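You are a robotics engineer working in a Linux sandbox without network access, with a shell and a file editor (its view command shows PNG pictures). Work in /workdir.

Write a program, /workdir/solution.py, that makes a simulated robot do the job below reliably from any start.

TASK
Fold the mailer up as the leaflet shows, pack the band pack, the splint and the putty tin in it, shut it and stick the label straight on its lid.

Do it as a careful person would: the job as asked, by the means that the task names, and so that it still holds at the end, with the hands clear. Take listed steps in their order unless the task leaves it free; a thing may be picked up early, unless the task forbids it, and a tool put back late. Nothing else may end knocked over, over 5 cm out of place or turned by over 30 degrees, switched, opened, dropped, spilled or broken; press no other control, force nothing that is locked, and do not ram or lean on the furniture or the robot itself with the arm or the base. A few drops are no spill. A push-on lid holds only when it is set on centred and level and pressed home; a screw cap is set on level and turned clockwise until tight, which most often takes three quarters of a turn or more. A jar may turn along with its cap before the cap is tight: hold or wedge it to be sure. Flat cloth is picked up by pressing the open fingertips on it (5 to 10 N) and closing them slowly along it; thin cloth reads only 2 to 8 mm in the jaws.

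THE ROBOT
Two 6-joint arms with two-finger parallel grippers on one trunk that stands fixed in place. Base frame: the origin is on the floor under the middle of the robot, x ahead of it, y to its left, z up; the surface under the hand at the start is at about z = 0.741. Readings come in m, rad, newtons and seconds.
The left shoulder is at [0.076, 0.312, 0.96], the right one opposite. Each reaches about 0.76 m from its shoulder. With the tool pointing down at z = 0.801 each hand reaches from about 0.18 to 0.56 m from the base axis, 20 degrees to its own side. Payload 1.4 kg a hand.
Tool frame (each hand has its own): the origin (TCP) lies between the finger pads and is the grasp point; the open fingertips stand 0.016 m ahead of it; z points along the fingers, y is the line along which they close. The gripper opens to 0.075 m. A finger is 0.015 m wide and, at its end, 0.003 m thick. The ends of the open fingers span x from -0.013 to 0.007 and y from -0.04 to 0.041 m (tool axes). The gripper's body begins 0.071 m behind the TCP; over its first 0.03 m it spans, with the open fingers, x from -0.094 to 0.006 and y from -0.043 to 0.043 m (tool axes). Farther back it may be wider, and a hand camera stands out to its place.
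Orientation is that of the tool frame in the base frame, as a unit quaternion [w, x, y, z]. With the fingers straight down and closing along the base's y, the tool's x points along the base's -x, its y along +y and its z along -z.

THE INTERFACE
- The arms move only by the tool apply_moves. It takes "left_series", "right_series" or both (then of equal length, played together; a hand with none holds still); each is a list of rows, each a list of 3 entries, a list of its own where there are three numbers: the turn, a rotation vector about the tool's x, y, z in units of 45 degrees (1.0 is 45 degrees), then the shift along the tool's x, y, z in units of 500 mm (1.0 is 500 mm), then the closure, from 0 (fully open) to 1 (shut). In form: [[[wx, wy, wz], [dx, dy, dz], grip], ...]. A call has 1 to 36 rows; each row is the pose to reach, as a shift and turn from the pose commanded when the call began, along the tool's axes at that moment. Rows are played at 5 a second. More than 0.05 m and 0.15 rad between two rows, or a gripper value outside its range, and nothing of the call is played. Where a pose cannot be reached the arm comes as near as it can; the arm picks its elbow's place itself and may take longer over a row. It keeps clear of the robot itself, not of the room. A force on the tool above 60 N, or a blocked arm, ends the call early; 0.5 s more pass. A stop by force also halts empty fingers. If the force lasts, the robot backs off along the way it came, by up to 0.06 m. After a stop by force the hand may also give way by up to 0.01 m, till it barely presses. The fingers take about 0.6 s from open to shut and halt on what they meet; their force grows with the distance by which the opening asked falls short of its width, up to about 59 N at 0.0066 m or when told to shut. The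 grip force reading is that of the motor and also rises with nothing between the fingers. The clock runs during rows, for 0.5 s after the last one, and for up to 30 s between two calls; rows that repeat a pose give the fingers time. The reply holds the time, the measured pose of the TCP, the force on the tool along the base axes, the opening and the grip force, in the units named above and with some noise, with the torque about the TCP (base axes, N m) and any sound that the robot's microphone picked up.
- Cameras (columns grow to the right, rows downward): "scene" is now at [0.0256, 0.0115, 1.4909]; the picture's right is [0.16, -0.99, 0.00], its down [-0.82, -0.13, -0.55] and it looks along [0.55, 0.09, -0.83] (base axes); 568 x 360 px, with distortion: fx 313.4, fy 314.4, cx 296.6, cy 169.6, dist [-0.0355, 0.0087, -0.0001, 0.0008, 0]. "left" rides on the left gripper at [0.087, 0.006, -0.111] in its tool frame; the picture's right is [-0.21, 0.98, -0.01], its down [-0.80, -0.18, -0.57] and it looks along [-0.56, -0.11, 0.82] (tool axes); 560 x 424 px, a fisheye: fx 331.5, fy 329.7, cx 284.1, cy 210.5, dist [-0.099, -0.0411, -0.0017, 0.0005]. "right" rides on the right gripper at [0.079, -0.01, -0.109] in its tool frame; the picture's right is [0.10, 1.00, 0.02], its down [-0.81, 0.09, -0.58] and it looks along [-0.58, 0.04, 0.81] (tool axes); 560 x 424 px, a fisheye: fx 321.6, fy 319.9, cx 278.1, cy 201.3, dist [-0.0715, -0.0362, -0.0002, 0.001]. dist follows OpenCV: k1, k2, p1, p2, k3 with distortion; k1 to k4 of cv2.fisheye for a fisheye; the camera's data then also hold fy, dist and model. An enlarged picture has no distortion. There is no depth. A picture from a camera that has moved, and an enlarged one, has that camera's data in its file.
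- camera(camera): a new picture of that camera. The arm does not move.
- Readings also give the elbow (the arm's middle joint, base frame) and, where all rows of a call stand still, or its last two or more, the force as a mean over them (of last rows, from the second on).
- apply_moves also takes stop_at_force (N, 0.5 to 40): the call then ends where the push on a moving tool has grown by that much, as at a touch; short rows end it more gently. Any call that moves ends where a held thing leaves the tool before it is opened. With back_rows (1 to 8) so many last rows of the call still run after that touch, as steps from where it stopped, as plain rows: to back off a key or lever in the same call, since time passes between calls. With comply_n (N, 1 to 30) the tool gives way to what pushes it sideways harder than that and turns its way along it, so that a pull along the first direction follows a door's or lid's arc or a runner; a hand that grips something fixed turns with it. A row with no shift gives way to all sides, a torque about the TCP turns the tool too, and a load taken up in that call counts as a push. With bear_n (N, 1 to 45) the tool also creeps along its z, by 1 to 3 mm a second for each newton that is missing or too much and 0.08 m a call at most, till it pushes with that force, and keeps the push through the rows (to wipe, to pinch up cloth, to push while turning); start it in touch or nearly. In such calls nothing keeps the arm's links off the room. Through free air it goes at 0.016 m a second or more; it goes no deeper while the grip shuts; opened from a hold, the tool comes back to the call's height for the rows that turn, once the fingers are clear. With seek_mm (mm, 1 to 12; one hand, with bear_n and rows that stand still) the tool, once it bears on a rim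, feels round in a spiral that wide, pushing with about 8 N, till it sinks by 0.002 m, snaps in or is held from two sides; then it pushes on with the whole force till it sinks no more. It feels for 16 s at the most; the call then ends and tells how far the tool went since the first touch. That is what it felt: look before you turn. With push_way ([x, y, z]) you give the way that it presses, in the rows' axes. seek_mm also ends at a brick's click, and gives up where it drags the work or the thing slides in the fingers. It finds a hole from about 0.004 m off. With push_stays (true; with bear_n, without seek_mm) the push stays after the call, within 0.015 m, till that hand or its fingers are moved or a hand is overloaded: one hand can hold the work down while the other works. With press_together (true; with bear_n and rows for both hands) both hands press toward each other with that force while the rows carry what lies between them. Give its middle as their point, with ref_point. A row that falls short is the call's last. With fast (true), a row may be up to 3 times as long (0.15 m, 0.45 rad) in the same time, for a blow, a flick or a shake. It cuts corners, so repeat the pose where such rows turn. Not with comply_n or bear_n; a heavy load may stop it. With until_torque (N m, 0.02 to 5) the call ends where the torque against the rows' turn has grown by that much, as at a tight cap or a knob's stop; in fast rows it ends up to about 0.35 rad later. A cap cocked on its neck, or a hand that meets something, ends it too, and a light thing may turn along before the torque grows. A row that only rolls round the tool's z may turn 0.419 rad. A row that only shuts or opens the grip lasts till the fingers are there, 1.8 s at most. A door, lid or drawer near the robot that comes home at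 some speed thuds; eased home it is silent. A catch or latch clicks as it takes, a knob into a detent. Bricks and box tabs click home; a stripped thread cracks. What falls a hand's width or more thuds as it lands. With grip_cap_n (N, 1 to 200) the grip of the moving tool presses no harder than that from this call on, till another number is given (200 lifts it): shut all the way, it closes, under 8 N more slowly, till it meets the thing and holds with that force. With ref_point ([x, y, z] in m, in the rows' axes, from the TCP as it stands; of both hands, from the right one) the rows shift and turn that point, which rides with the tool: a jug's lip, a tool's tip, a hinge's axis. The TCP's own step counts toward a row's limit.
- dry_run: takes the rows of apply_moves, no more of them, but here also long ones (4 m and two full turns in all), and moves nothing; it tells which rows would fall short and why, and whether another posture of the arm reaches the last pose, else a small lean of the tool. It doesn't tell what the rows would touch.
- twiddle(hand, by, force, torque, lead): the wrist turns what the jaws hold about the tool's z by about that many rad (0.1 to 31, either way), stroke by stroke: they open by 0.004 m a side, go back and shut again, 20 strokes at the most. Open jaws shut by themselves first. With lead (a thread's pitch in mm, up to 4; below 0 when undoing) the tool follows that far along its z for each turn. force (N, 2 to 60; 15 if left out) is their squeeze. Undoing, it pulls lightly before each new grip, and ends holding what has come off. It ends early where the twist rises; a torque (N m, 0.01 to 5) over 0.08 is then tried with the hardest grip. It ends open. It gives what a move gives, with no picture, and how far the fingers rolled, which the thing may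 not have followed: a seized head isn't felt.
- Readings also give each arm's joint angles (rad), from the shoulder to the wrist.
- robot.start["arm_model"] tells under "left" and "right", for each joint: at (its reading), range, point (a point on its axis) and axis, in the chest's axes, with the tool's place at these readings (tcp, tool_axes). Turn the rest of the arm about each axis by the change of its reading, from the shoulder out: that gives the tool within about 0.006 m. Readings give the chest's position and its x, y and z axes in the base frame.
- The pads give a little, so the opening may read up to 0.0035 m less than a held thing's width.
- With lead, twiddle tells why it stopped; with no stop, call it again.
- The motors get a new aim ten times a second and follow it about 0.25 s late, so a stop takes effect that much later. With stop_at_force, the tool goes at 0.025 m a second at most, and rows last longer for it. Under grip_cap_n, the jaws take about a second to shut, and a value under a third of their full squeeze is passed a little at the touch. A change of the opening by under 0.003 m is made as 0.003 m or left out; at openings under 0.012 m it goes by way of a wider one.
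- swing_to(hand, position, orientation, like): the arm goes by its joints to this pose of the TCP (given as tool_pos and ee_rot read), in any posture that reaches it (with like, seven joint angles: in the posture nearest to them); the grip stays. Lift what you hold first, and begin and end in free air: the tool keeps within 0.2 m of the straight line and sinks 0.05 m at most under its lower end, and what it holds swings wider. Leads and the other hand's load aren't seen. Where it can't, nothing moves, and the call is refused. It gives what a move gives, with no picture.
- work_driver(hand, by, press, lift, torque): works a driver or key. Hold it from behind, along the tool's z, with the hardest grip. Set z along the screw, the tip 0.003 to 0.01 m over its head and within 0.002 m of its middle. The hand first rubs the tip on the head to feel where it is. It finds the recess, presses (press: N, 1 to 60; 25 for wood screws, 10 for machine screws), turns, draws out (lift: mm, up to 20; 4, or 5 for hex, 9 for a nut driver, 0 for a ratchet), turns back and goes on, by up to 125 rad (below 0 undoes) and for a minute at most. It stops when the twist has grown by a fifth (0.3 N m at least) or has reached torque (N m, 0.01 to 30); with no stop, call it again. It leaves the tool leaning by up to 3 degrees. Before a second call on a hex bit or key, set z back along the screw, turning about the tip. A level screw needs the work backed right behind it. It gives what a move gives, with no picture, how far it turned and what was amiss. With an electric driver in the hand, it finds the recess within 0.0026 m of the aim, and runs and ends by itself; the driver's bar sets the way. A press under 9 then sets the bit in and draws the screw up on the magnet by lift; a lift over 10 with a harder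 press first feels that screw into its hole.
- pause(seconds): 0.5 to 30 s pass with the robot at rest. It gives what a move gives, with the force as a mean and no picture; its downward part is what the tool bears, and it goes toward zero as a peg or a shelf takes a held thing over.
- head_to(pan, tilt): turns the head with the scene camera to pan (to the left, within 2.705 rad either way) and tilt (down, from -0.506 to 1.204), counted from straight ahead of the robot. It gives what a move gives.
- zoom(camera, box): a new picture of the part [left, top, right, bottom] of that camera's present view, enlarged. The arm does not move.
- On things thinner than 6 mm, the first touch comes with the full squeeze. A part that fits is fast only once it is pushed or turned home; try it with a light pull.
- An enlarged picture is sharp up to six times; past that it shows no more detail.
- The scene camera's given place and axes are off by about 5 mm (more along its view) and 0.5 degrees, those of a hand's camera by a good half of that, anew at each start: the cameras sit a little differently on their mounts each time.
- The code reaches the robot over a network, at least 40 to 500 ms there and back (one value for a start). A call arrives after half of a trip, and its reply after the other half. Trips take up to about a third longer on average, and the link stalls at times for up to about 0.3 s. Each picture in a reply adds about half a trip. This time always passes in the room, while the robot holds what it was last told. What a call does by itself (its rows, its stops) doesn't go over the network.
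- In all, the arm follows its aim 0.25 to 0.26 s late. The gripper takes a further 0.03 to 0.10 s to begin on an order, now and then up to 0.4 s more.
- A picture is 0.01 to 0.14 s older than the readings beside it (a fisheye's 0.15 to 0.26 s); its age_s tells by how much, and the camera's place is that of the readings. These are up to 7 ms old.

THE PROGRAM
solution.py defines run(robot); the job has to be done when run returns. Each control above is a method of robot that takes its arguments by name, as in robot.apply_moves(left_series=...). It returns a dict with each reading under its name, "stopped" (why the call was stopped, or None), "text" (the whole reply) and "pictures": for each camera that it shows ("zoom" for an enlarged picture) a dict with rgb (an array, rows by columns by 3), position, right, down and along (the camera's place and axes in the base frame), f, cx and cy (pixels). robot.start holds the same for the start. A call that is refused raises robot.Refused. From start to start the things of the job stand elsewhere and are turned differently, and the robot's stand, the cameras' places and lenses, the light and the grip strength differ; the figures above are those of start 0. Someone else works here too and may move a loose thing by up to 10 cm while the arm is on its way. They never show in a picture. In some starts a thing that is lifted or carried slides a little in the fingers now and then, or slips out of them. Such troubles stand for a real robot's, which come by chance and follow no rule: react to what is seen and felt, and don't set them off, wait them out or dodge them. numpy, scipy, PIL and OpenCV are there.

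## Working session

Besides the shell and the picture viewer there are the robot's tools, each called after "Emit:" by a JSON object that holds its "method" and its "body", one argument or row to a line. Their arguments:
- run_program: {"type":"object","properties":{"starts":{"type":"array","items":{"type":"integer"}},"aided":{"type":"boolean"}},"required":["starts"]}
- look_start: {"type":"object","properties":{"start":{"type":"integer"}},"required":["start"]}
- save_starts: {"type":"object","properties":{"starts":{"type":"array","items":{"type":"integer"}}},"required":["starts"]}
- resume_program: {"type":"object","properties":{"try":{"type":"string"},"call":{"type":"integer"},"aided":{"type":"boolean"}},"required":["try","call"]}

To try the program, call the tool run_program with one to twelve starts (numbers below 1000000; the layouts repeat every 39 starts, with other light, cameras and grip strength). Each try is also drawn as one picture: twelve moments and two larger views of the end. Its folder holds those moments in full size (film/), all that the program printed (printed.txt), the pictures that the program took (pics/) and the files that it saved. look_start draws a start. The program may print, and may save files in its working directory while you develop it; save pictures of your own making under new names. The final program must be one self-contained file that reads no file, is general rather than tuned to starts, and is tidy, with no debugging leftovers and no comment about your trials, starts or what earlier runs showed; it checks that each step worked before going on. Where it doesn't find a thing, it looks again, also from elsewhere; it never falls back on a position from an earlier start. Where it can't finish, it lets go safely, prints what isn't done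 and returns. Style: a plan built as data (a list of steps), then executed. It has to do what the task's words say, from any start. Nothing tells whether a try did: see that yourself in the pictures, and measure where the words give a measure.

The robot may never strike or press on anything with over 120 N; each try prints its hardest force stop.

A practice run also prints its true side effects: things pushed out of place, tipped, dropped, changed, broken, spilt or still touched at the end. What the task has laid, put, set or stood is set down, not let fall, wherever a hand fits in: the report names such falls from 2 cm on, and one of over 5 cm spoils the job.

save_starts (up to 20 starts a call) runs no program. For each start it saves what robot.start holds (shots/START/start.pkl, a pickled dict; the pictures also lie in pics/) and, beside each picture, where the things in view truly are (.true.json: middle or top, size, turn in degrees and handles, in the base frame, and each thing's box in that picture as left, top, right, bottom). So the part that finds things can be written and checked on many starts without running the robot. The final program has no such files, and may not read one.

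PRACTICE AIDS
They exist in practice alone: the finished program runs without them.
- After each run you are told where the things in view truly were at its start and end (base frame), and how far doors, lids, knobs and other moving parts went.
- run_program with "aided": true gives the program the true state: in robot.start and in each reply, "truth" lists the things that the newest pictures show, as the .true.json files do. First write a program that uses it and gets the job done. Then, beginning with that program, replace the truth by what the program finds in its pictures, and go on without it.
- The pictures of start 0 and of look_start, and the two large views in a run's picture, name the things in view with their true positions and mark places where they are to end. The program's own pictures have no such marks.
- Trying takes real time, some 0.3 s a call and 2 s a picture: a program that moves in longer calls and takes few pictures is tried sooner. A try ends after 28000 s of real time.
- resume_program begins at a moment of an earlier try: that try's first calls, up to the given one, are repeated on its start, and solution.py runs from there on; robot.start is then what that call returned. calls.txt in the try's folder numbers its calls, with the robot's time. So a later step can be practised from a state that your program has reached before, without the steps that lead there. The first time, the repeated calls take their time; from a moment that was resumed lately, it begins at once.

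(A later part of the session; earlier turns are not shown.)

```bash
cd /workdir && cut -c1-250 runs/014*/log.txt
```

```text
[11s] up: l tip[-123.6  -85.7   41.6] err[-6.3  0.7 -1.2] F[-0.1  0.2 -0.3]  M[407, -7, 742] -87 t0 | Lfe=12  
[12s] off: l tip[-134.9  -89.8   63.8] err[-1.3 -0.7 -3.3] F[ 0.4 -0.7 -0.6]  M[407, -7, 742] -87 t0 | Lfe=12  
[20s] to 130: l tip[-78.6 -89.6  40.3] err[-4.8 -0.4  2. ] F[-2.8 -1.8  1.6]  M[407, -7, 742] -87 t0 | Lfe=120  
[22s] back 45: l tip[-125.4  -87.4   35.6] err[0.9 1.6 1.4] F[ 0.2 -0.3  0.8]  M[407, -7, 742] -87 t0 | Lfe=61  
[27s] to 150: l tip[-66.5 -90.1  29.1] err[-2.5 -1.   2.6] F[-1.2 -0.9  1.1]  M[407, -7, 742] -87 t0 | Lfe=142  
[30s] back 45: l tip[-131.3  -87.6   30.8] err[0.9 1.4 1.5] F[-0.3  0.4  0.4]  M[407, -7, 742] -87 t0 | Lfe=73  
[36s] to 170: l tip[-59.5 -89.1  17. ] err[-0.8  0.   4.8] F[-0.1 -0.7  1.2]  M[407, -7, 742] -87 t0 | Lfe=161  
[39s] back 45: l tip[-128.8  -88.9   32.5] err[0.5 0.2 0.6] F[ 0.5 -1.1  0.6]  M[407, -7, 742] -87 t0 | Lfe=84  
[45s] to 185: l tip[-56.8 -89.3   8.6] err[ 1.4 -0.2  7.9] F[0.6 0.6 2.6]  M[407, -7, 742] -87 t0 | Lfe=172  
[49s] back 45: l tip[-131.3  -86.9   30.6] err[0.9 2.1 1.2] F[ 0.4 -1.7  1.4]  M[407, -7, 742] -87 t0 | Lfe=93  
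[55s] to 185: l tip[-57.2 -89.1   8.4] err[1.  0.1 7.7] F[-0.  -0.5  2.8]  M[407, -7, 742] -87 t0 | Lfe=172  
[69s] back 45: l tip[-131.1  -87.2   30.1] err[1.1 1.8 0.7] F[ 0.  -2.9  2.1]  M[407, -7, 742] -87 t0 | Lfe=104  
[76s] to 230: l tip[-60.7 -87.4   7. ] err[26.5  6.4 30. ] F[ 3.9  1.5 15.9]  M[407, -7, 742] -87 t0 | Lfe=172  
[79s] back 45: l tip[-130.9  -86.9   30.3] err[1.3 2.1 0.9] F[ 1.2 -0.5 -0.1]  M[407, -6, 742] -87 t0 | Lfe=104  
[86s] to 230: l tip[-60.8 -87.5   7. ] err[26.4  6.3 29.9] F[ 3.   1.  15.7]  M[407, -6, 742] -87 t0 | Lfe=172  
[101s] back 45: l tip[-132.2  -87.7   30.2] err[0.  1.3 0.9] F[-0.1 -1.5  0.7]  M[407, -6, 742] -87 t0 | Lfe=104  
[111s] wait: l tip[-132.1  -87.7   30.2] err[0.1 1.3 0.8] F[-0.6  0.6  0.5]  M[407, -6, 742] -87 t0 | Lfe=104  
[122s] wait: l tip[-132.2  -87.7   30.2] err[-0.   1.3  0.8] F[-0.1  0.3  0.1]  M[407, -6, 742] -87 t0 | Lfe=104  
[132s] wait: l tip[-132.2  -87.7   30.2] err[-0.   1.3  0.8] F[ 0.1 -0.3  0.2]  M[407, -6, 742] -87 t0 | Lfe=104  
[11s] up: l tip[-141.9  -87.7   40.7] err[-25.3   1.2  -1.8] F[-5.6 -1.7  2.7]  M[450, 119, 736] -84 t0 | Lfe=42  
[13s] off: l tip[-139.3  -89.5   64.2] err[-5.8 -0.9 -2.8] F[ 0.1 -2.7  0.8]  M[450, 119, 736] -84 t0 | Lfe=17  
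[21s] to 130: l tip[-77.8 -89.1  40. ] err[-4.2 -0.5  1.8] F[-1.1 -1.2  0.3]  M[450, 119, 736] -84 t0 | Lfe=123  
[24s] back 45: l tip[-126.2  -88.7   34.2] err[ 0.1  0.3 -0.1] F[ 0.5 -1.   0.7]  M[450, 119, 736] -84 t0 | Lfe=63  
[29s] to 150: l tip[-65.9 -89.1  29.6] err[-2.1 -0.5  3.1] F[-1.3 -1.5  1.5]  M[450, 119, 736] -84 t0 | Lfe=144  
[32s] back 45: l tip[-131.1  -90.    30.4] err[ 1.1 -1.1  1.1] F[ 0.5 -0.8  0.5]  M[450, 119, 736] -84 t0 | Lfe=74  
[38s] to 170: l tip[-60.2 -88.3  14.6] err[-1.7  0.4  2.5] F[ 0.6 -0.5  2.1]  M[450, 119, 736] -84 t0 | Lfe=165  
[41s] back 45: l tip[-129.5  -87.8   32.1] err[-0.2  1.1  0.2] F[ 1.3 -1.4  1.6]  M[450, 119, 736] -84 t0 | Lfe=86  
[48s] to 185: l tip[-59.3 -89.    9.2] err[-1.2 -0.3  8.6] F[-0.8 -2.5  5.8]  M[450, 119, 736] -84 t0 | Lfe=172  
[52s] back 45: l tip[-132.3  -89.4   29.3] err[-0.1 -0.5 -0.1] F[ 2.  -2.1  1.2]  M[450, 119, 736] -84 t0 | Lfe=96  
[58s] to 185: l tip[-58.9 -89.    9.1] err[-0.8 -0.4  8.5] F[-1.  -0.8  4. ]  M[450, 119, 736] -84 t0 | Lfe=172  
[73s] back 45: l tip[-131.2  -88.9   31.3] err[1.  0.1 1.9] F[ 1.4 -2.   1.7]  M[450, 119, 736] -84 t0 | Lfe=104  
[80s] to 230: l tip[-61.6 -87.5   8.4] err[18.5  6.5 26.8] F[ 3.   1.3 15.5]  M[450, 119, 736] -84 t0 | Lfe=172  
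[83s] back 45: l tip[-131.8  -89.6   29.8] err[ 0.4 -0.7  0.4] F[ 1.3 -1.2  0.5]  M[450, 119, 736] -84 t0 | Lfe=104  
[90s] to 230: l tip[-61.8 -87.6   8.5] err[18.3  6.5 26.9] F[ 2.1  2.2 16.5]  M[450, 119, 736] -84 t0 | Lfe=172  
[104s] back 45: l tip[-132.1  -88.7   29.7] err[0.1 0.3 0.4] F[ 1.1 -1.4  1.4]  M[450, 119, 736] -84 t0 | Lfe=104  
[115s] wait: l tip[-131.9  -88.7   30. ] err[0.3 0.3 0.7] F[0.9 0.  1.6]  M[450, 119, 736] -84 t0 | Lfe=104  
[126s] wait: l tip[-131.9  -88.7   30. ] err[0.3 0.3 0.7] F[ 1.3 -1.2  1.5]  M[450, 119, 736] -84 t0 | Lfe=104  
[137s] wait: l tip[-131.9  -88.7   30. ] err[0.3 0.3 0.7] F[ 0.3 -1.   1. ]  M[450, 119, 736] -84 t0 | Lfe=104  
```

```bash
cd /workdir && cat tools/geo.py tools/top.py; ls runs/006_start12/pics runs/007_start12/pics | head -40; cat tools/cal1.py
```

```text
import json,numpy as np
from scipy.optimize import least_squares
S=[]
for i in range(39):
    T={}
    for c in ['scene','right','left']:
        for t in json.load(open(f'shots/{i}/pics/000_{c}.true.json'))['things']: T[t['name']]=t
    S.append(T)
poses=[[*T['mailer']['centre'][:2],np.radians(T['mailer']['yaw'])] for T in S]
def loc(p,P):
    c,s=np.cos(P[2]),np.sin(P[2]);d=np.array(p[:2])-P[:2];return np.array([c*d[0]+s*d[1],-s*d[0]+c*d[1]])
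def pts(T):
    for n,t in T.items():
        if 'pivot' in t:
            yield (n,'pivot'),t['pivot']
            yield (n,'centre'),t['centre']
            if 'handles' in t: yield (n,'handle'),t['handles'][0]
    yield ('m','c'),T['mailer']['centre']
    yield ('in','c'),T['mailer inside']['top']
for it in range(5):
    A={}
    for T,P in zip(S,poses):
        for k,p in pts(T): A.setdefault(k,[]).append(loc(p,P))
    M={k:np.mean(v,0) for k,v in A.items()}
    poses=[least_squares(lambda P:np.concatenate([loc(p,P)-M[k] for k,p in pts(T)]+[[0.05*(P[2]-np.radians(T['mailer']['yaw']))]]),P).x for T,P in zip(S,poses)]
for k in sorted(A): print(k,np.round(M[k]*1000,1),np.round(np.std(A[k],0)*1000,1),len(A[k]))
np.save('tmp/poses.npy',np.array(poses))
for T in S:
    if 'label feeder' in T: print(T['label feeder'],T['label'])
import sys,pickle,json; sys.path[:0]=['src','tools']
from core import *; from mont import mont
ims=[]
for st in map(int,sys.argv[1:]):
    s=pickle.load(open(f'shots/{st}/start.pkl','rb'));v=View(s['pictures']['scene'])
    z=json.load(open(f'shots/{st}/pics/000_scene.true.json'))['things'][0]['foot_top_z'][0]
    Y,X=np.meshgrid(np.arange(0.7,-0.7,-0.0025),np.arange(1.0,0.1,-0.0025))
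    im=sample(v.rgb,v.project(np.stack([X,Y,0*X+z],-1)))[...,::-1].copy()
    for x in np.arange(0.2,1,0.1):
        r=int(round((1-x)/0.0025));im[r,::4]=255;cv2.putText(im,'%.1f'%x,(2,r),0,0.4,(0,255,255))
    for y in np.arange(-0.6,0.7,0.2):
        r=int(round((.7-y)/0.0025));im[::4,r]=255;cv2.putText(im,'%.1f'%y,(r,12),0,0.4,(0,255,255))
    cv2.putText(im,str(st),(500,40),0,0.8,(0,0,255),2)
    ims.append(im)
mont(ims,'tmp/m.jpg',3)
runs/006_start12/pics:
000_left.json
000_left.png
000_right.json
000_right.png
000_scene.json
000_scene.png
020_zoom.json
020_zoom.png
029_zoom.json
029_zoom.png
039_zoom.json
039_zoom.png
048_zoom.json
048_zoom.png
058_zoom.json
058_zoom.png
067_zoom.json
067_zoom.png
077_zoom.json
077_zoom.png

runs/007_start12/pics:
000_left.json
000_left.png
000_right.json
000_right.png
000_scene.json
000_scene.png
018_zoom.json
018_zoom.png
026_zoom.json
026_zoom.png
036_zoom.json
036_zoom.png
import sys,pickle; sys.path[:0]=['src','tools']
from core import *; from mont import mont
exec(open('src/blank.py').read())
from scipy.optimize import least_squares
np.set_printoptions(precision=1,suppress=True,linewidth=170)
pts=[];nrm=[]
polys=[(p[3][:,:2]*1000).astype('f4') for p in PANELS.values()]
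for n,(par,pt,ax,o) in PANELS.items():
    for a,b in zip(o,np.roll(o,-1,0)):
        L=np.linalg.norm(b-a);k=int(L/0.006)
        for i in range(k):
            p=a+(b-a)*(i+.5)/k;nn=cross(unit(b-a),EZ)
            if any(cv2.pointPolygonTest(q,tuple((p+nn*d)[:2]*1000),False)>=0 for q in polys for d in (0.002,0.005,0.01)): continue
            if abs(p[0])>0.233 and 0.018<abs(p[1])<0.046: continue
            pts.append(p+[0,0,0.0015]);nrm.append(nn)
pts=np.array(pts);nrm=np.array(nrm)
def teal(rgb):
    f=cv2.GaussianBlur(rgb.astype('f4'),(0,0),0.7)+6
    return np.log((f[...,1]+f[...,2])/2/f[...,0]),f.mean(2)
def fit(v,M,draw=None):
    t,g=teal(v.rgb);hi=np.percentile(t,93);lo=np.percentile(t,20);th=(hi+lo)/2
    tab=np.percentile(g[t<lo+0.05],60)
    P=apply(M,pts);Pn=apply(M,pts+nrm*0.002);T=v.pose.copy()
    for rng in [40,40,30,20,12,8,5,4,4]:
        u=v.project(P,T);n=v.project(Pn,T)-u;n/=np.linalg.norm(n,axis=1)[:,None]+1e-9
        s=np.arange(-rng-2,rng+2.1,0.5);px=u[:,None]+n[:,None]*s[:,None]
        prof=np.clip((sample(t,px)-lo)/(hi-lo),-.1,1.1);gp=sample(g,px)
        d=prof[:,:-8]-prof[:,8:];ok=(prof[:,:-8]>0.55)&(prof[:,8:]<0.3)&(gp[:,8:]>0.6*tab)
        red=sample(cv2.GaussianBlur(v.rgb[...,0].astype('f4'),(0,0),0.7),px);gr=red[:,5:-3]-red[:,3:-5]
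        sc=np.where(ok,gr,0)*np.exp(-0.5*(s[4:-4]/rng)**2);k=sc.argmax(1);good=(sc.max(1)>0)&v.inside(u,3)
        kk=np.clip(k[:,None]+np.arange(-2,3),0,gr.shape[1]-1);w=np.maximum(np.take_along_axis(gr,kk,1),1e-3)**2
        off=(s[4:-4][kk]*w).sum(1)/w.sum(1)
        tgt=(u+n*off[:,None])[good];ng=n[good];Pg=P[good]
        def place(x): return v.pose@pose(rot(x[:3]),x[3:])
        f=lambda x:np.concatenate([((v.project(Pg,place(x))-tgt)*ng).sum(1)/(rng/6),x[:3]/0.05,x[3:]/0.01])
        D=inverse(v.pose)@T
        res=least_squares(f,np.r_[rotvec(D[:3,:3]),D[:3,3]],loss='cauchy');T=place(res.x)
    e=res.fun[:-6]*rng/6
    if draw is not None:
        im=v.rgb[...,::-1].copy()
        for p in v.project(P,T): cv2.circle(im,(int(round(p[0])),int(round(p[1]))),1,(0,0,255),-1)
        draw.append(im)
    return T,(Pg[abs(e)<1.5],tgt[abs(e)<1.5],ng[abs(e)<1.5]),np.median(abs(e))
if __name__=='__main__':
  out={}
  for st in [25,0,12]:
    L=pickle.load(open(f'runs/005_start{st}/log.pkl','rb'))
    x,y,a=np.load('tmp/poses.npy')[st];m=[t for t in L[1]['r']['truth'] if t['name']=='mailer'][0]
    z=(m['centre'][2]+sum(m['foot_top_z']))/3-0.0015
    M=pose(rot(EZ*a),[x,y,z]);ims=[]
    for l in L:
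        d=dict(l['pic'] if l['hand'] else l['zoom']);d['rgb']=cv2.imdecode(d['rgb'],1);v=View(d)
        T,obs,e=fit(v,M,ims)
        if l['hand']:
            R=read_pose(l['r'],l['hand']);Tt=T@inverse(v.pose)@R
            print(st,l['hand'],len(obs[0]),'%.2f'%e,'dp',(Tt[:3,3]-R[:3,3])*1000,'rot base',rotvec(Tt[:3,:3]@R[:3,:3].T)/DEG,'tool',rotvec(R[:3,:3].T@Tt[:3,:3])/DEG)
            v.rgb=None
            out.setdefault((st,l['hand']),[]).append((l['r'],l['cmd'],v,obs,T,e))
        else: print('scene',(T[:3,3]-v.pose[:3,3])*1000,rotvec(T[:3,:3]@v.pose[:3,:3].T)/DEG,e)
    mont(ims[:20],f'tmp/c{st}.jpg',5,0.65)
  pickle.dump(out,open('tmp/cal.pkl','wb'))
```

```bash
cd /workdir && cat > exp/e8.py <<'E'
import pickle
def run(robot):
    rig=stored_rig(robot,12);out=[]
    c=rig.sc.pose[:3,3];p=np.array([0.46,0.0,1.05]);ray=unit(p+[0,0.07,0]-c)
    z=unit(np.array([0.35,-1,0])-ray*np.dot([0.35,-1,0],ray))
    rig.swing('right',pose(axes(-EZ,-EX),[0.3,-0.45,0.95]))
    for name,x in (('top',-ray),('side',cross(ray,z))):
        T=pose(axes(z,x),p)
        if rig.arms['left'].joints_for(T)[1]<0: T=pose(axes(z,-x),p)
        log(name,rig.arms['left'].joints_for(T))
        rig.swing('left',T)
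        for g in (0,1):
            rig.grip('left',g)
            r=shot(rig,apply(T,[0,0,-0.08]),85)
            out.append((name,g,rig.arms['left'].at,r['pictures']['zoom']))
    out.append(robot.camera(camera='scene')['pictures']['scene'])
    pickle.dump(out,open('sil.pkl','wb'))
E
sh b.sh e8
```

```text
(no output)
```

Emit:
{"method": "run_program", "body": {
  "starts": [12],
  "aided": true
}}

```text
start 12: the program ran to its end; ended at 13 s after 12 calls; force stops 0; side effects: none; picture: runs/015_start12/film.png
truly, at the start (base frame, m): mailer middle [0.45, 0.119, 0.736], turned -84.0 degrees; band pack middle [0.473, -0.23, 0.743], turned -16.0 degrees; mailer inside top [0.454, 0.119, 0.737], turned -84.0 degrees; splint middle [0.573, 0.466, 0.744], turned 74.0 degrees; putty tin middle [0.482, 0.424, 0.743], turned 27.0 degrees; label middle [0.66, -0.149, 0.809], turned -109.0 degrees; mailer right front ear middle [0.372, -0.017, 0.736], turned to -0.0 degrees (shut 90.0, open 0.0); mailer right wall top middle [0.468, -0.05, 0.736], turned to 0.0 degrees (shut 90.0, open 0.0); mailer right inner wall middle [0.472, -0.084, 0.736], turned to 0.0 degrees (shut 90.0, open 0.0); mailer right outer wall middle [0.464, -0.015, 0.736], turned to 0.0 degrees (shut 90.0, open 0.0); mailer front wall middle [0.358, 0.109, 0.736], turned to 0.0 degrees (shut 90.0, open 0.0); mailer right back ear middle [0.555, 0.002, 0.736], turned to 0.0 degrees (shut 90.0, open 0.0); mailer back wall middle [0.543, 0.129, 0.736], turned to -0.0 degrees (shut 90.0, open 0.0); mailer left front ear middle [0.346, 0.236, 0.736], turned to -0.0 degrees (shut 90.0, open 0.0); mailer left inner wall middle [0.429, 0.322, 0.736], turned to 0.0 degrees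 (shut 90.0, open 0.0); mailer right lid wing middle [0.647, 0.024, 0.736], turned to 0.0 degrees (shut 90.0, open 0.0)
truly, at the end (base frame, m): mailer middle [0.45, 0.119, 0.736], turned -84.0 degrees; band pack middle [0.473, -0.23, 0.743], turned -16.0 degrees; mailer inside top [0.454, 0.119, 0.737], turned -84.0 degrees; splint middle [0.573, 0.466, 0.744], turned 74.0 degrees; putty tin middle [0.482, 0.424, 0.743], turned 27.0 degrees; label middle [0.66, -0.149, 0.809], turned -109.0 degrees; mailer right outer wall middle [0.464, -0.015, 0.736], turned to 0.0 degrees (shut 90.0, open 0.0); mailer right wall top middle [0.468, -0.05, 0.736], turned to 0.0 degrees (shut 90.0, open 0.0); mailer right inner wall middle [0.472, -0.084, 0.736], turned to 0.0 degrees (shut 90.0, open 0.0); mailer right front ear middle [0.372, -0.017, 0.736], turned to -0.0 degrees (shut 90.0, open 0.0); mailer right back ear middle [0.555, 0.002, 0.736], turned to 0.0 degrees (shut 90.0, open 0.0); mailer front wall middle [0.358, 0.109, 0.736], turned to 0.0 degrees (shut 90.0, open 0.0); mailer back wall middle [0.543, 0.129, 0.736], turned to -0.0 degrees (shut 90.0, open 0.0); mailer right lid wing middle [0.647, 0.024, 0.736], turned to 0.0 degrees (shut 90.0, open 0.0); mailer lid middle [0.634, 0.138, 0.736], turned to -0.0 degrees (shut 90.0, open 0.0); label feeder middle [0.695, -0.161, 0.772], turned -109.0 degrees
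truly, parts that move: mailer right front ear turns from 90 (shut) to 0 (open) degrees: -0 at the start, -0 to -0 on the way, -0 at the end; mailer right wall top turns from 90 (shut) to 0 (open) degrees: 0 at the start, 0 to 0 on the way, 0 at the end; mailer right inner wall turns from 90 (shut) to 0 (open) degrees: 0 at the start, 0 to 0 on the way, 0 at the end; mailer right outer wall turns from 90 (shut) to 0 (open) degrees: 0 at the start, 0 to 0 on the way, 0 at the end; mailer front wall turns from 90 (shut) to 0 (open) degrees: 0 at the start, 0 to 0 on the way, 0 at the end; mailer right back ear turns from 90 (shut) to 0 (open) degrees: 0 at the start, 0 to 0 on the way, 0 at the end; mailer back wall turns from 90 (shut) to 0 (open) degrees: -0 at the start, -0 to -0 on the way, -0 at the end; mailer left front ear turns from 90 (shut) to 0 (open) degrees: -0 at the start, -0 to -0 on the way, -0 at the end
```

```bash
cd /workdir && cat > tools/sil.py <<'E'
import sys,pickle; sys.path[:0]=['src','tools']
from core import *; from mont import mont
out=pickle.load(open('runs/015_start12/sil.pkl','rb'));ims=[]
for name,g,T,d in out[:4]:
    v=View(d);s=2.6
    Z,A=np.meshgrid(np.arange(-230,40,1/s),np.arange(-115,135,1/s))
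    P=np.stack([A,0*A,Z],-1) if name=='side' else np.stack([np.clip(Z*0.5,-44,0),A,Z],-1)
    im=sample(v.rgb,v.project(apply(T,P*MM)))[...,::-1];im=(255*(im/255.)**0.55).astype('u1').copy()
    for z in range(-220,40,20): im[::5,int((z+230)*s)]=(0,255,255);cv2.putText(im,str(z),(int((z+230)*s)-12,12),0,0.35,(0,0,255))
    for a in range(-100,135,20): im[int((a+115)*s),::5]=(0,255,255);cv2.putText(im,str(a),(2,int((a+115)*s)),0,0.35,(0,0,255))
    ims.append(im)
mont(ims,'tmp/m.jpg',2)
E
python3 tools/sil.py; cat runs/015_start12/log.txt
```

```text
top (array([-0.4,  0.3,  0.6, -1. ,  0.9,  0.7]), 0.44984634770645493)
side (array([-0.3,  0.5,  0.4, -1. ,  1. , -0.9]), 0.5028185447004601)
```

View /workdir/tmp/m.jpg

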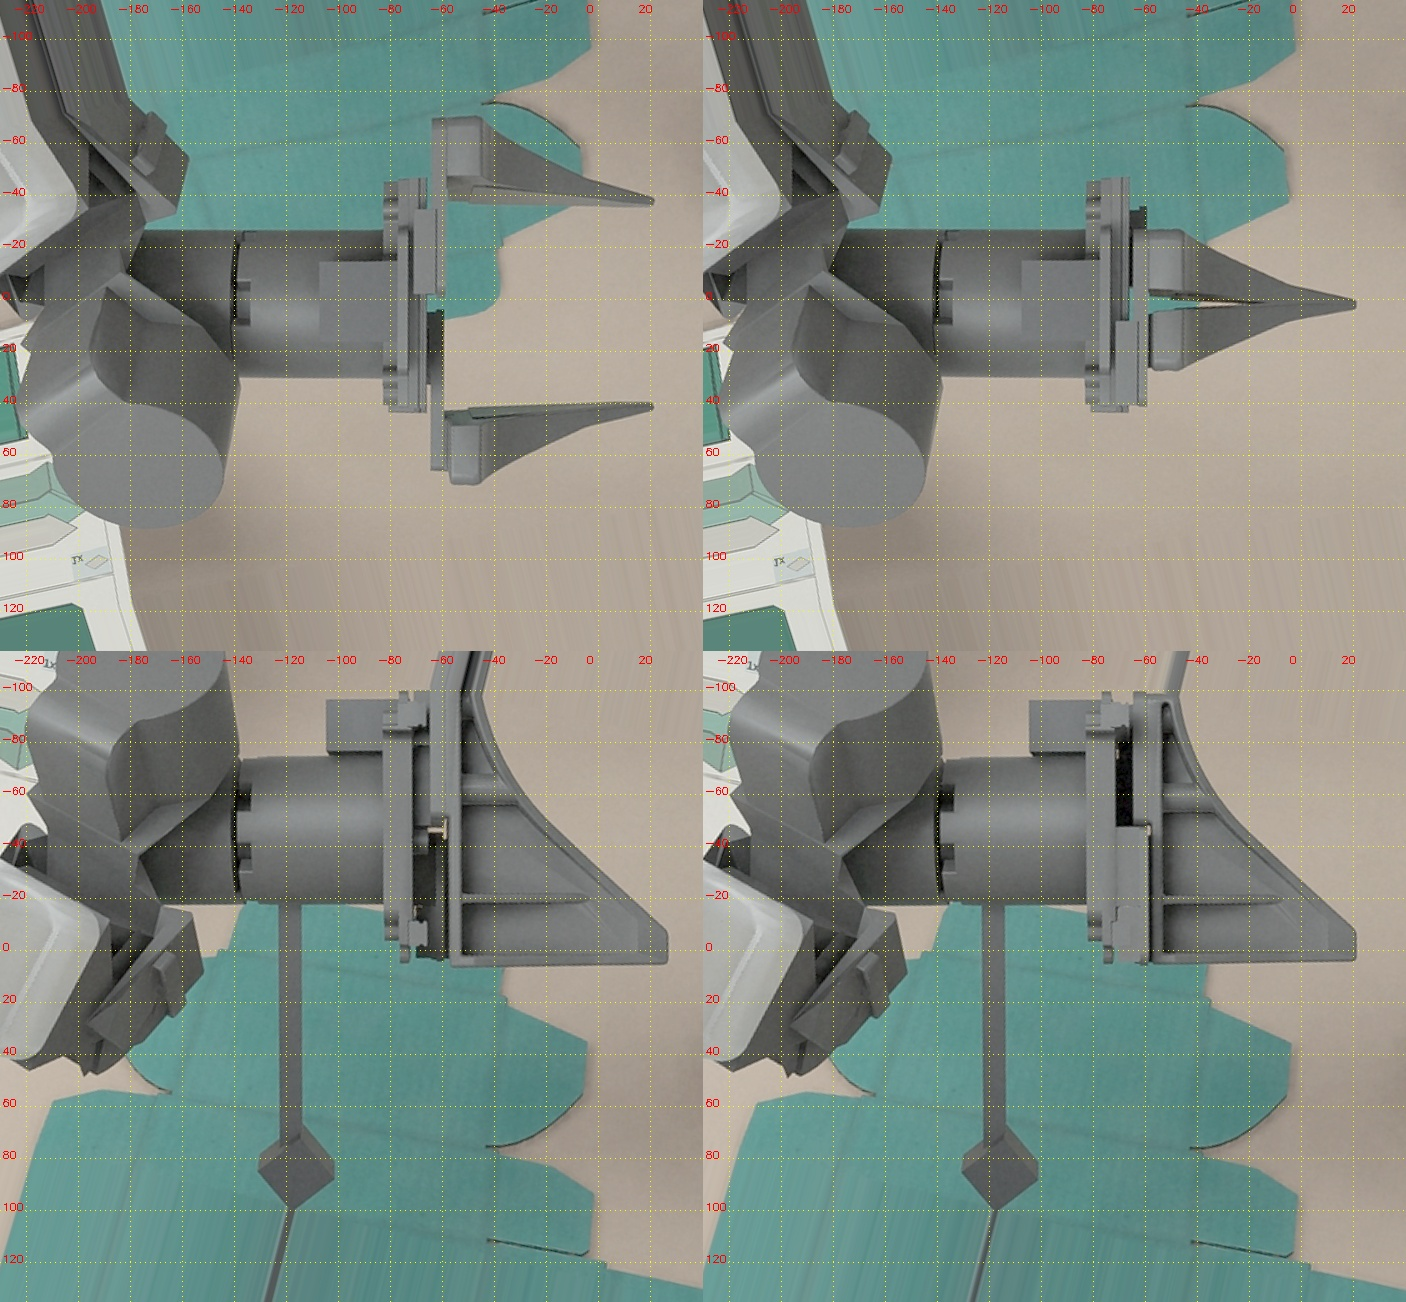

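```bash
cd /workdir && cat > tools/lay.py <<'E'
import sys,pickle,json; sys.path[:0]=['src','tools']
from core import *; from mont import mont
exec(open('src/blank.py').read())
ims=[]
for st in map(int,sys.argv[1:]):
    s=pickle.load(open(f'shots/{st}/start.pkl','rb'));v=View(s['pictures']['scene'])
    T={}
    for c in ['scene','right','left']:
        for t in json.load(open(f'shots/{st}/pics/000_{c}.true.json'))['things']: T[t['name']]=t
    z=T['mailer']['foot_top_z'][0];r=0.005
    Y,X=np.meshgrid(np.arange(0.6,-0.6,-r),np.arange(0.95,0.1,-r))
    im=sample(v.rgb,v.project(np.stack([X,Y,0*X+z],-1)))[...,::-1].copy()
    px=lambda P:np.stack([(0.6-P[:,1])/r,(0.95-P[:,0])/r],-1).round().astype('i4')
    W=pose(rot(-EZ*90*DEG),[0.42,0.03,0])
    for p in PANELS.values(): cv2.polylines(im,[px(apply(W,p[3]))],True,(0,255,255))
    if 'label' in T:
        L=pose(rot(EZ*T['label']['yaw']*DEG),T['label']['centre'])
        cv2.polylines(im,[px(apply(L,np.array([[-60,-22,0],[60,-22,0],[60,96,0],[-60,96,0]])*MM))],True,(0,0,255))
    cv2.putText(im,str(st),(2,14),0,0.5,(0,0,255),2)
    ims.append(im)
mont(ims,'tmp/m.jpg',7)
E
python3 tools/lay.py $(seq 0 38)
```

```text
(no output)
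```

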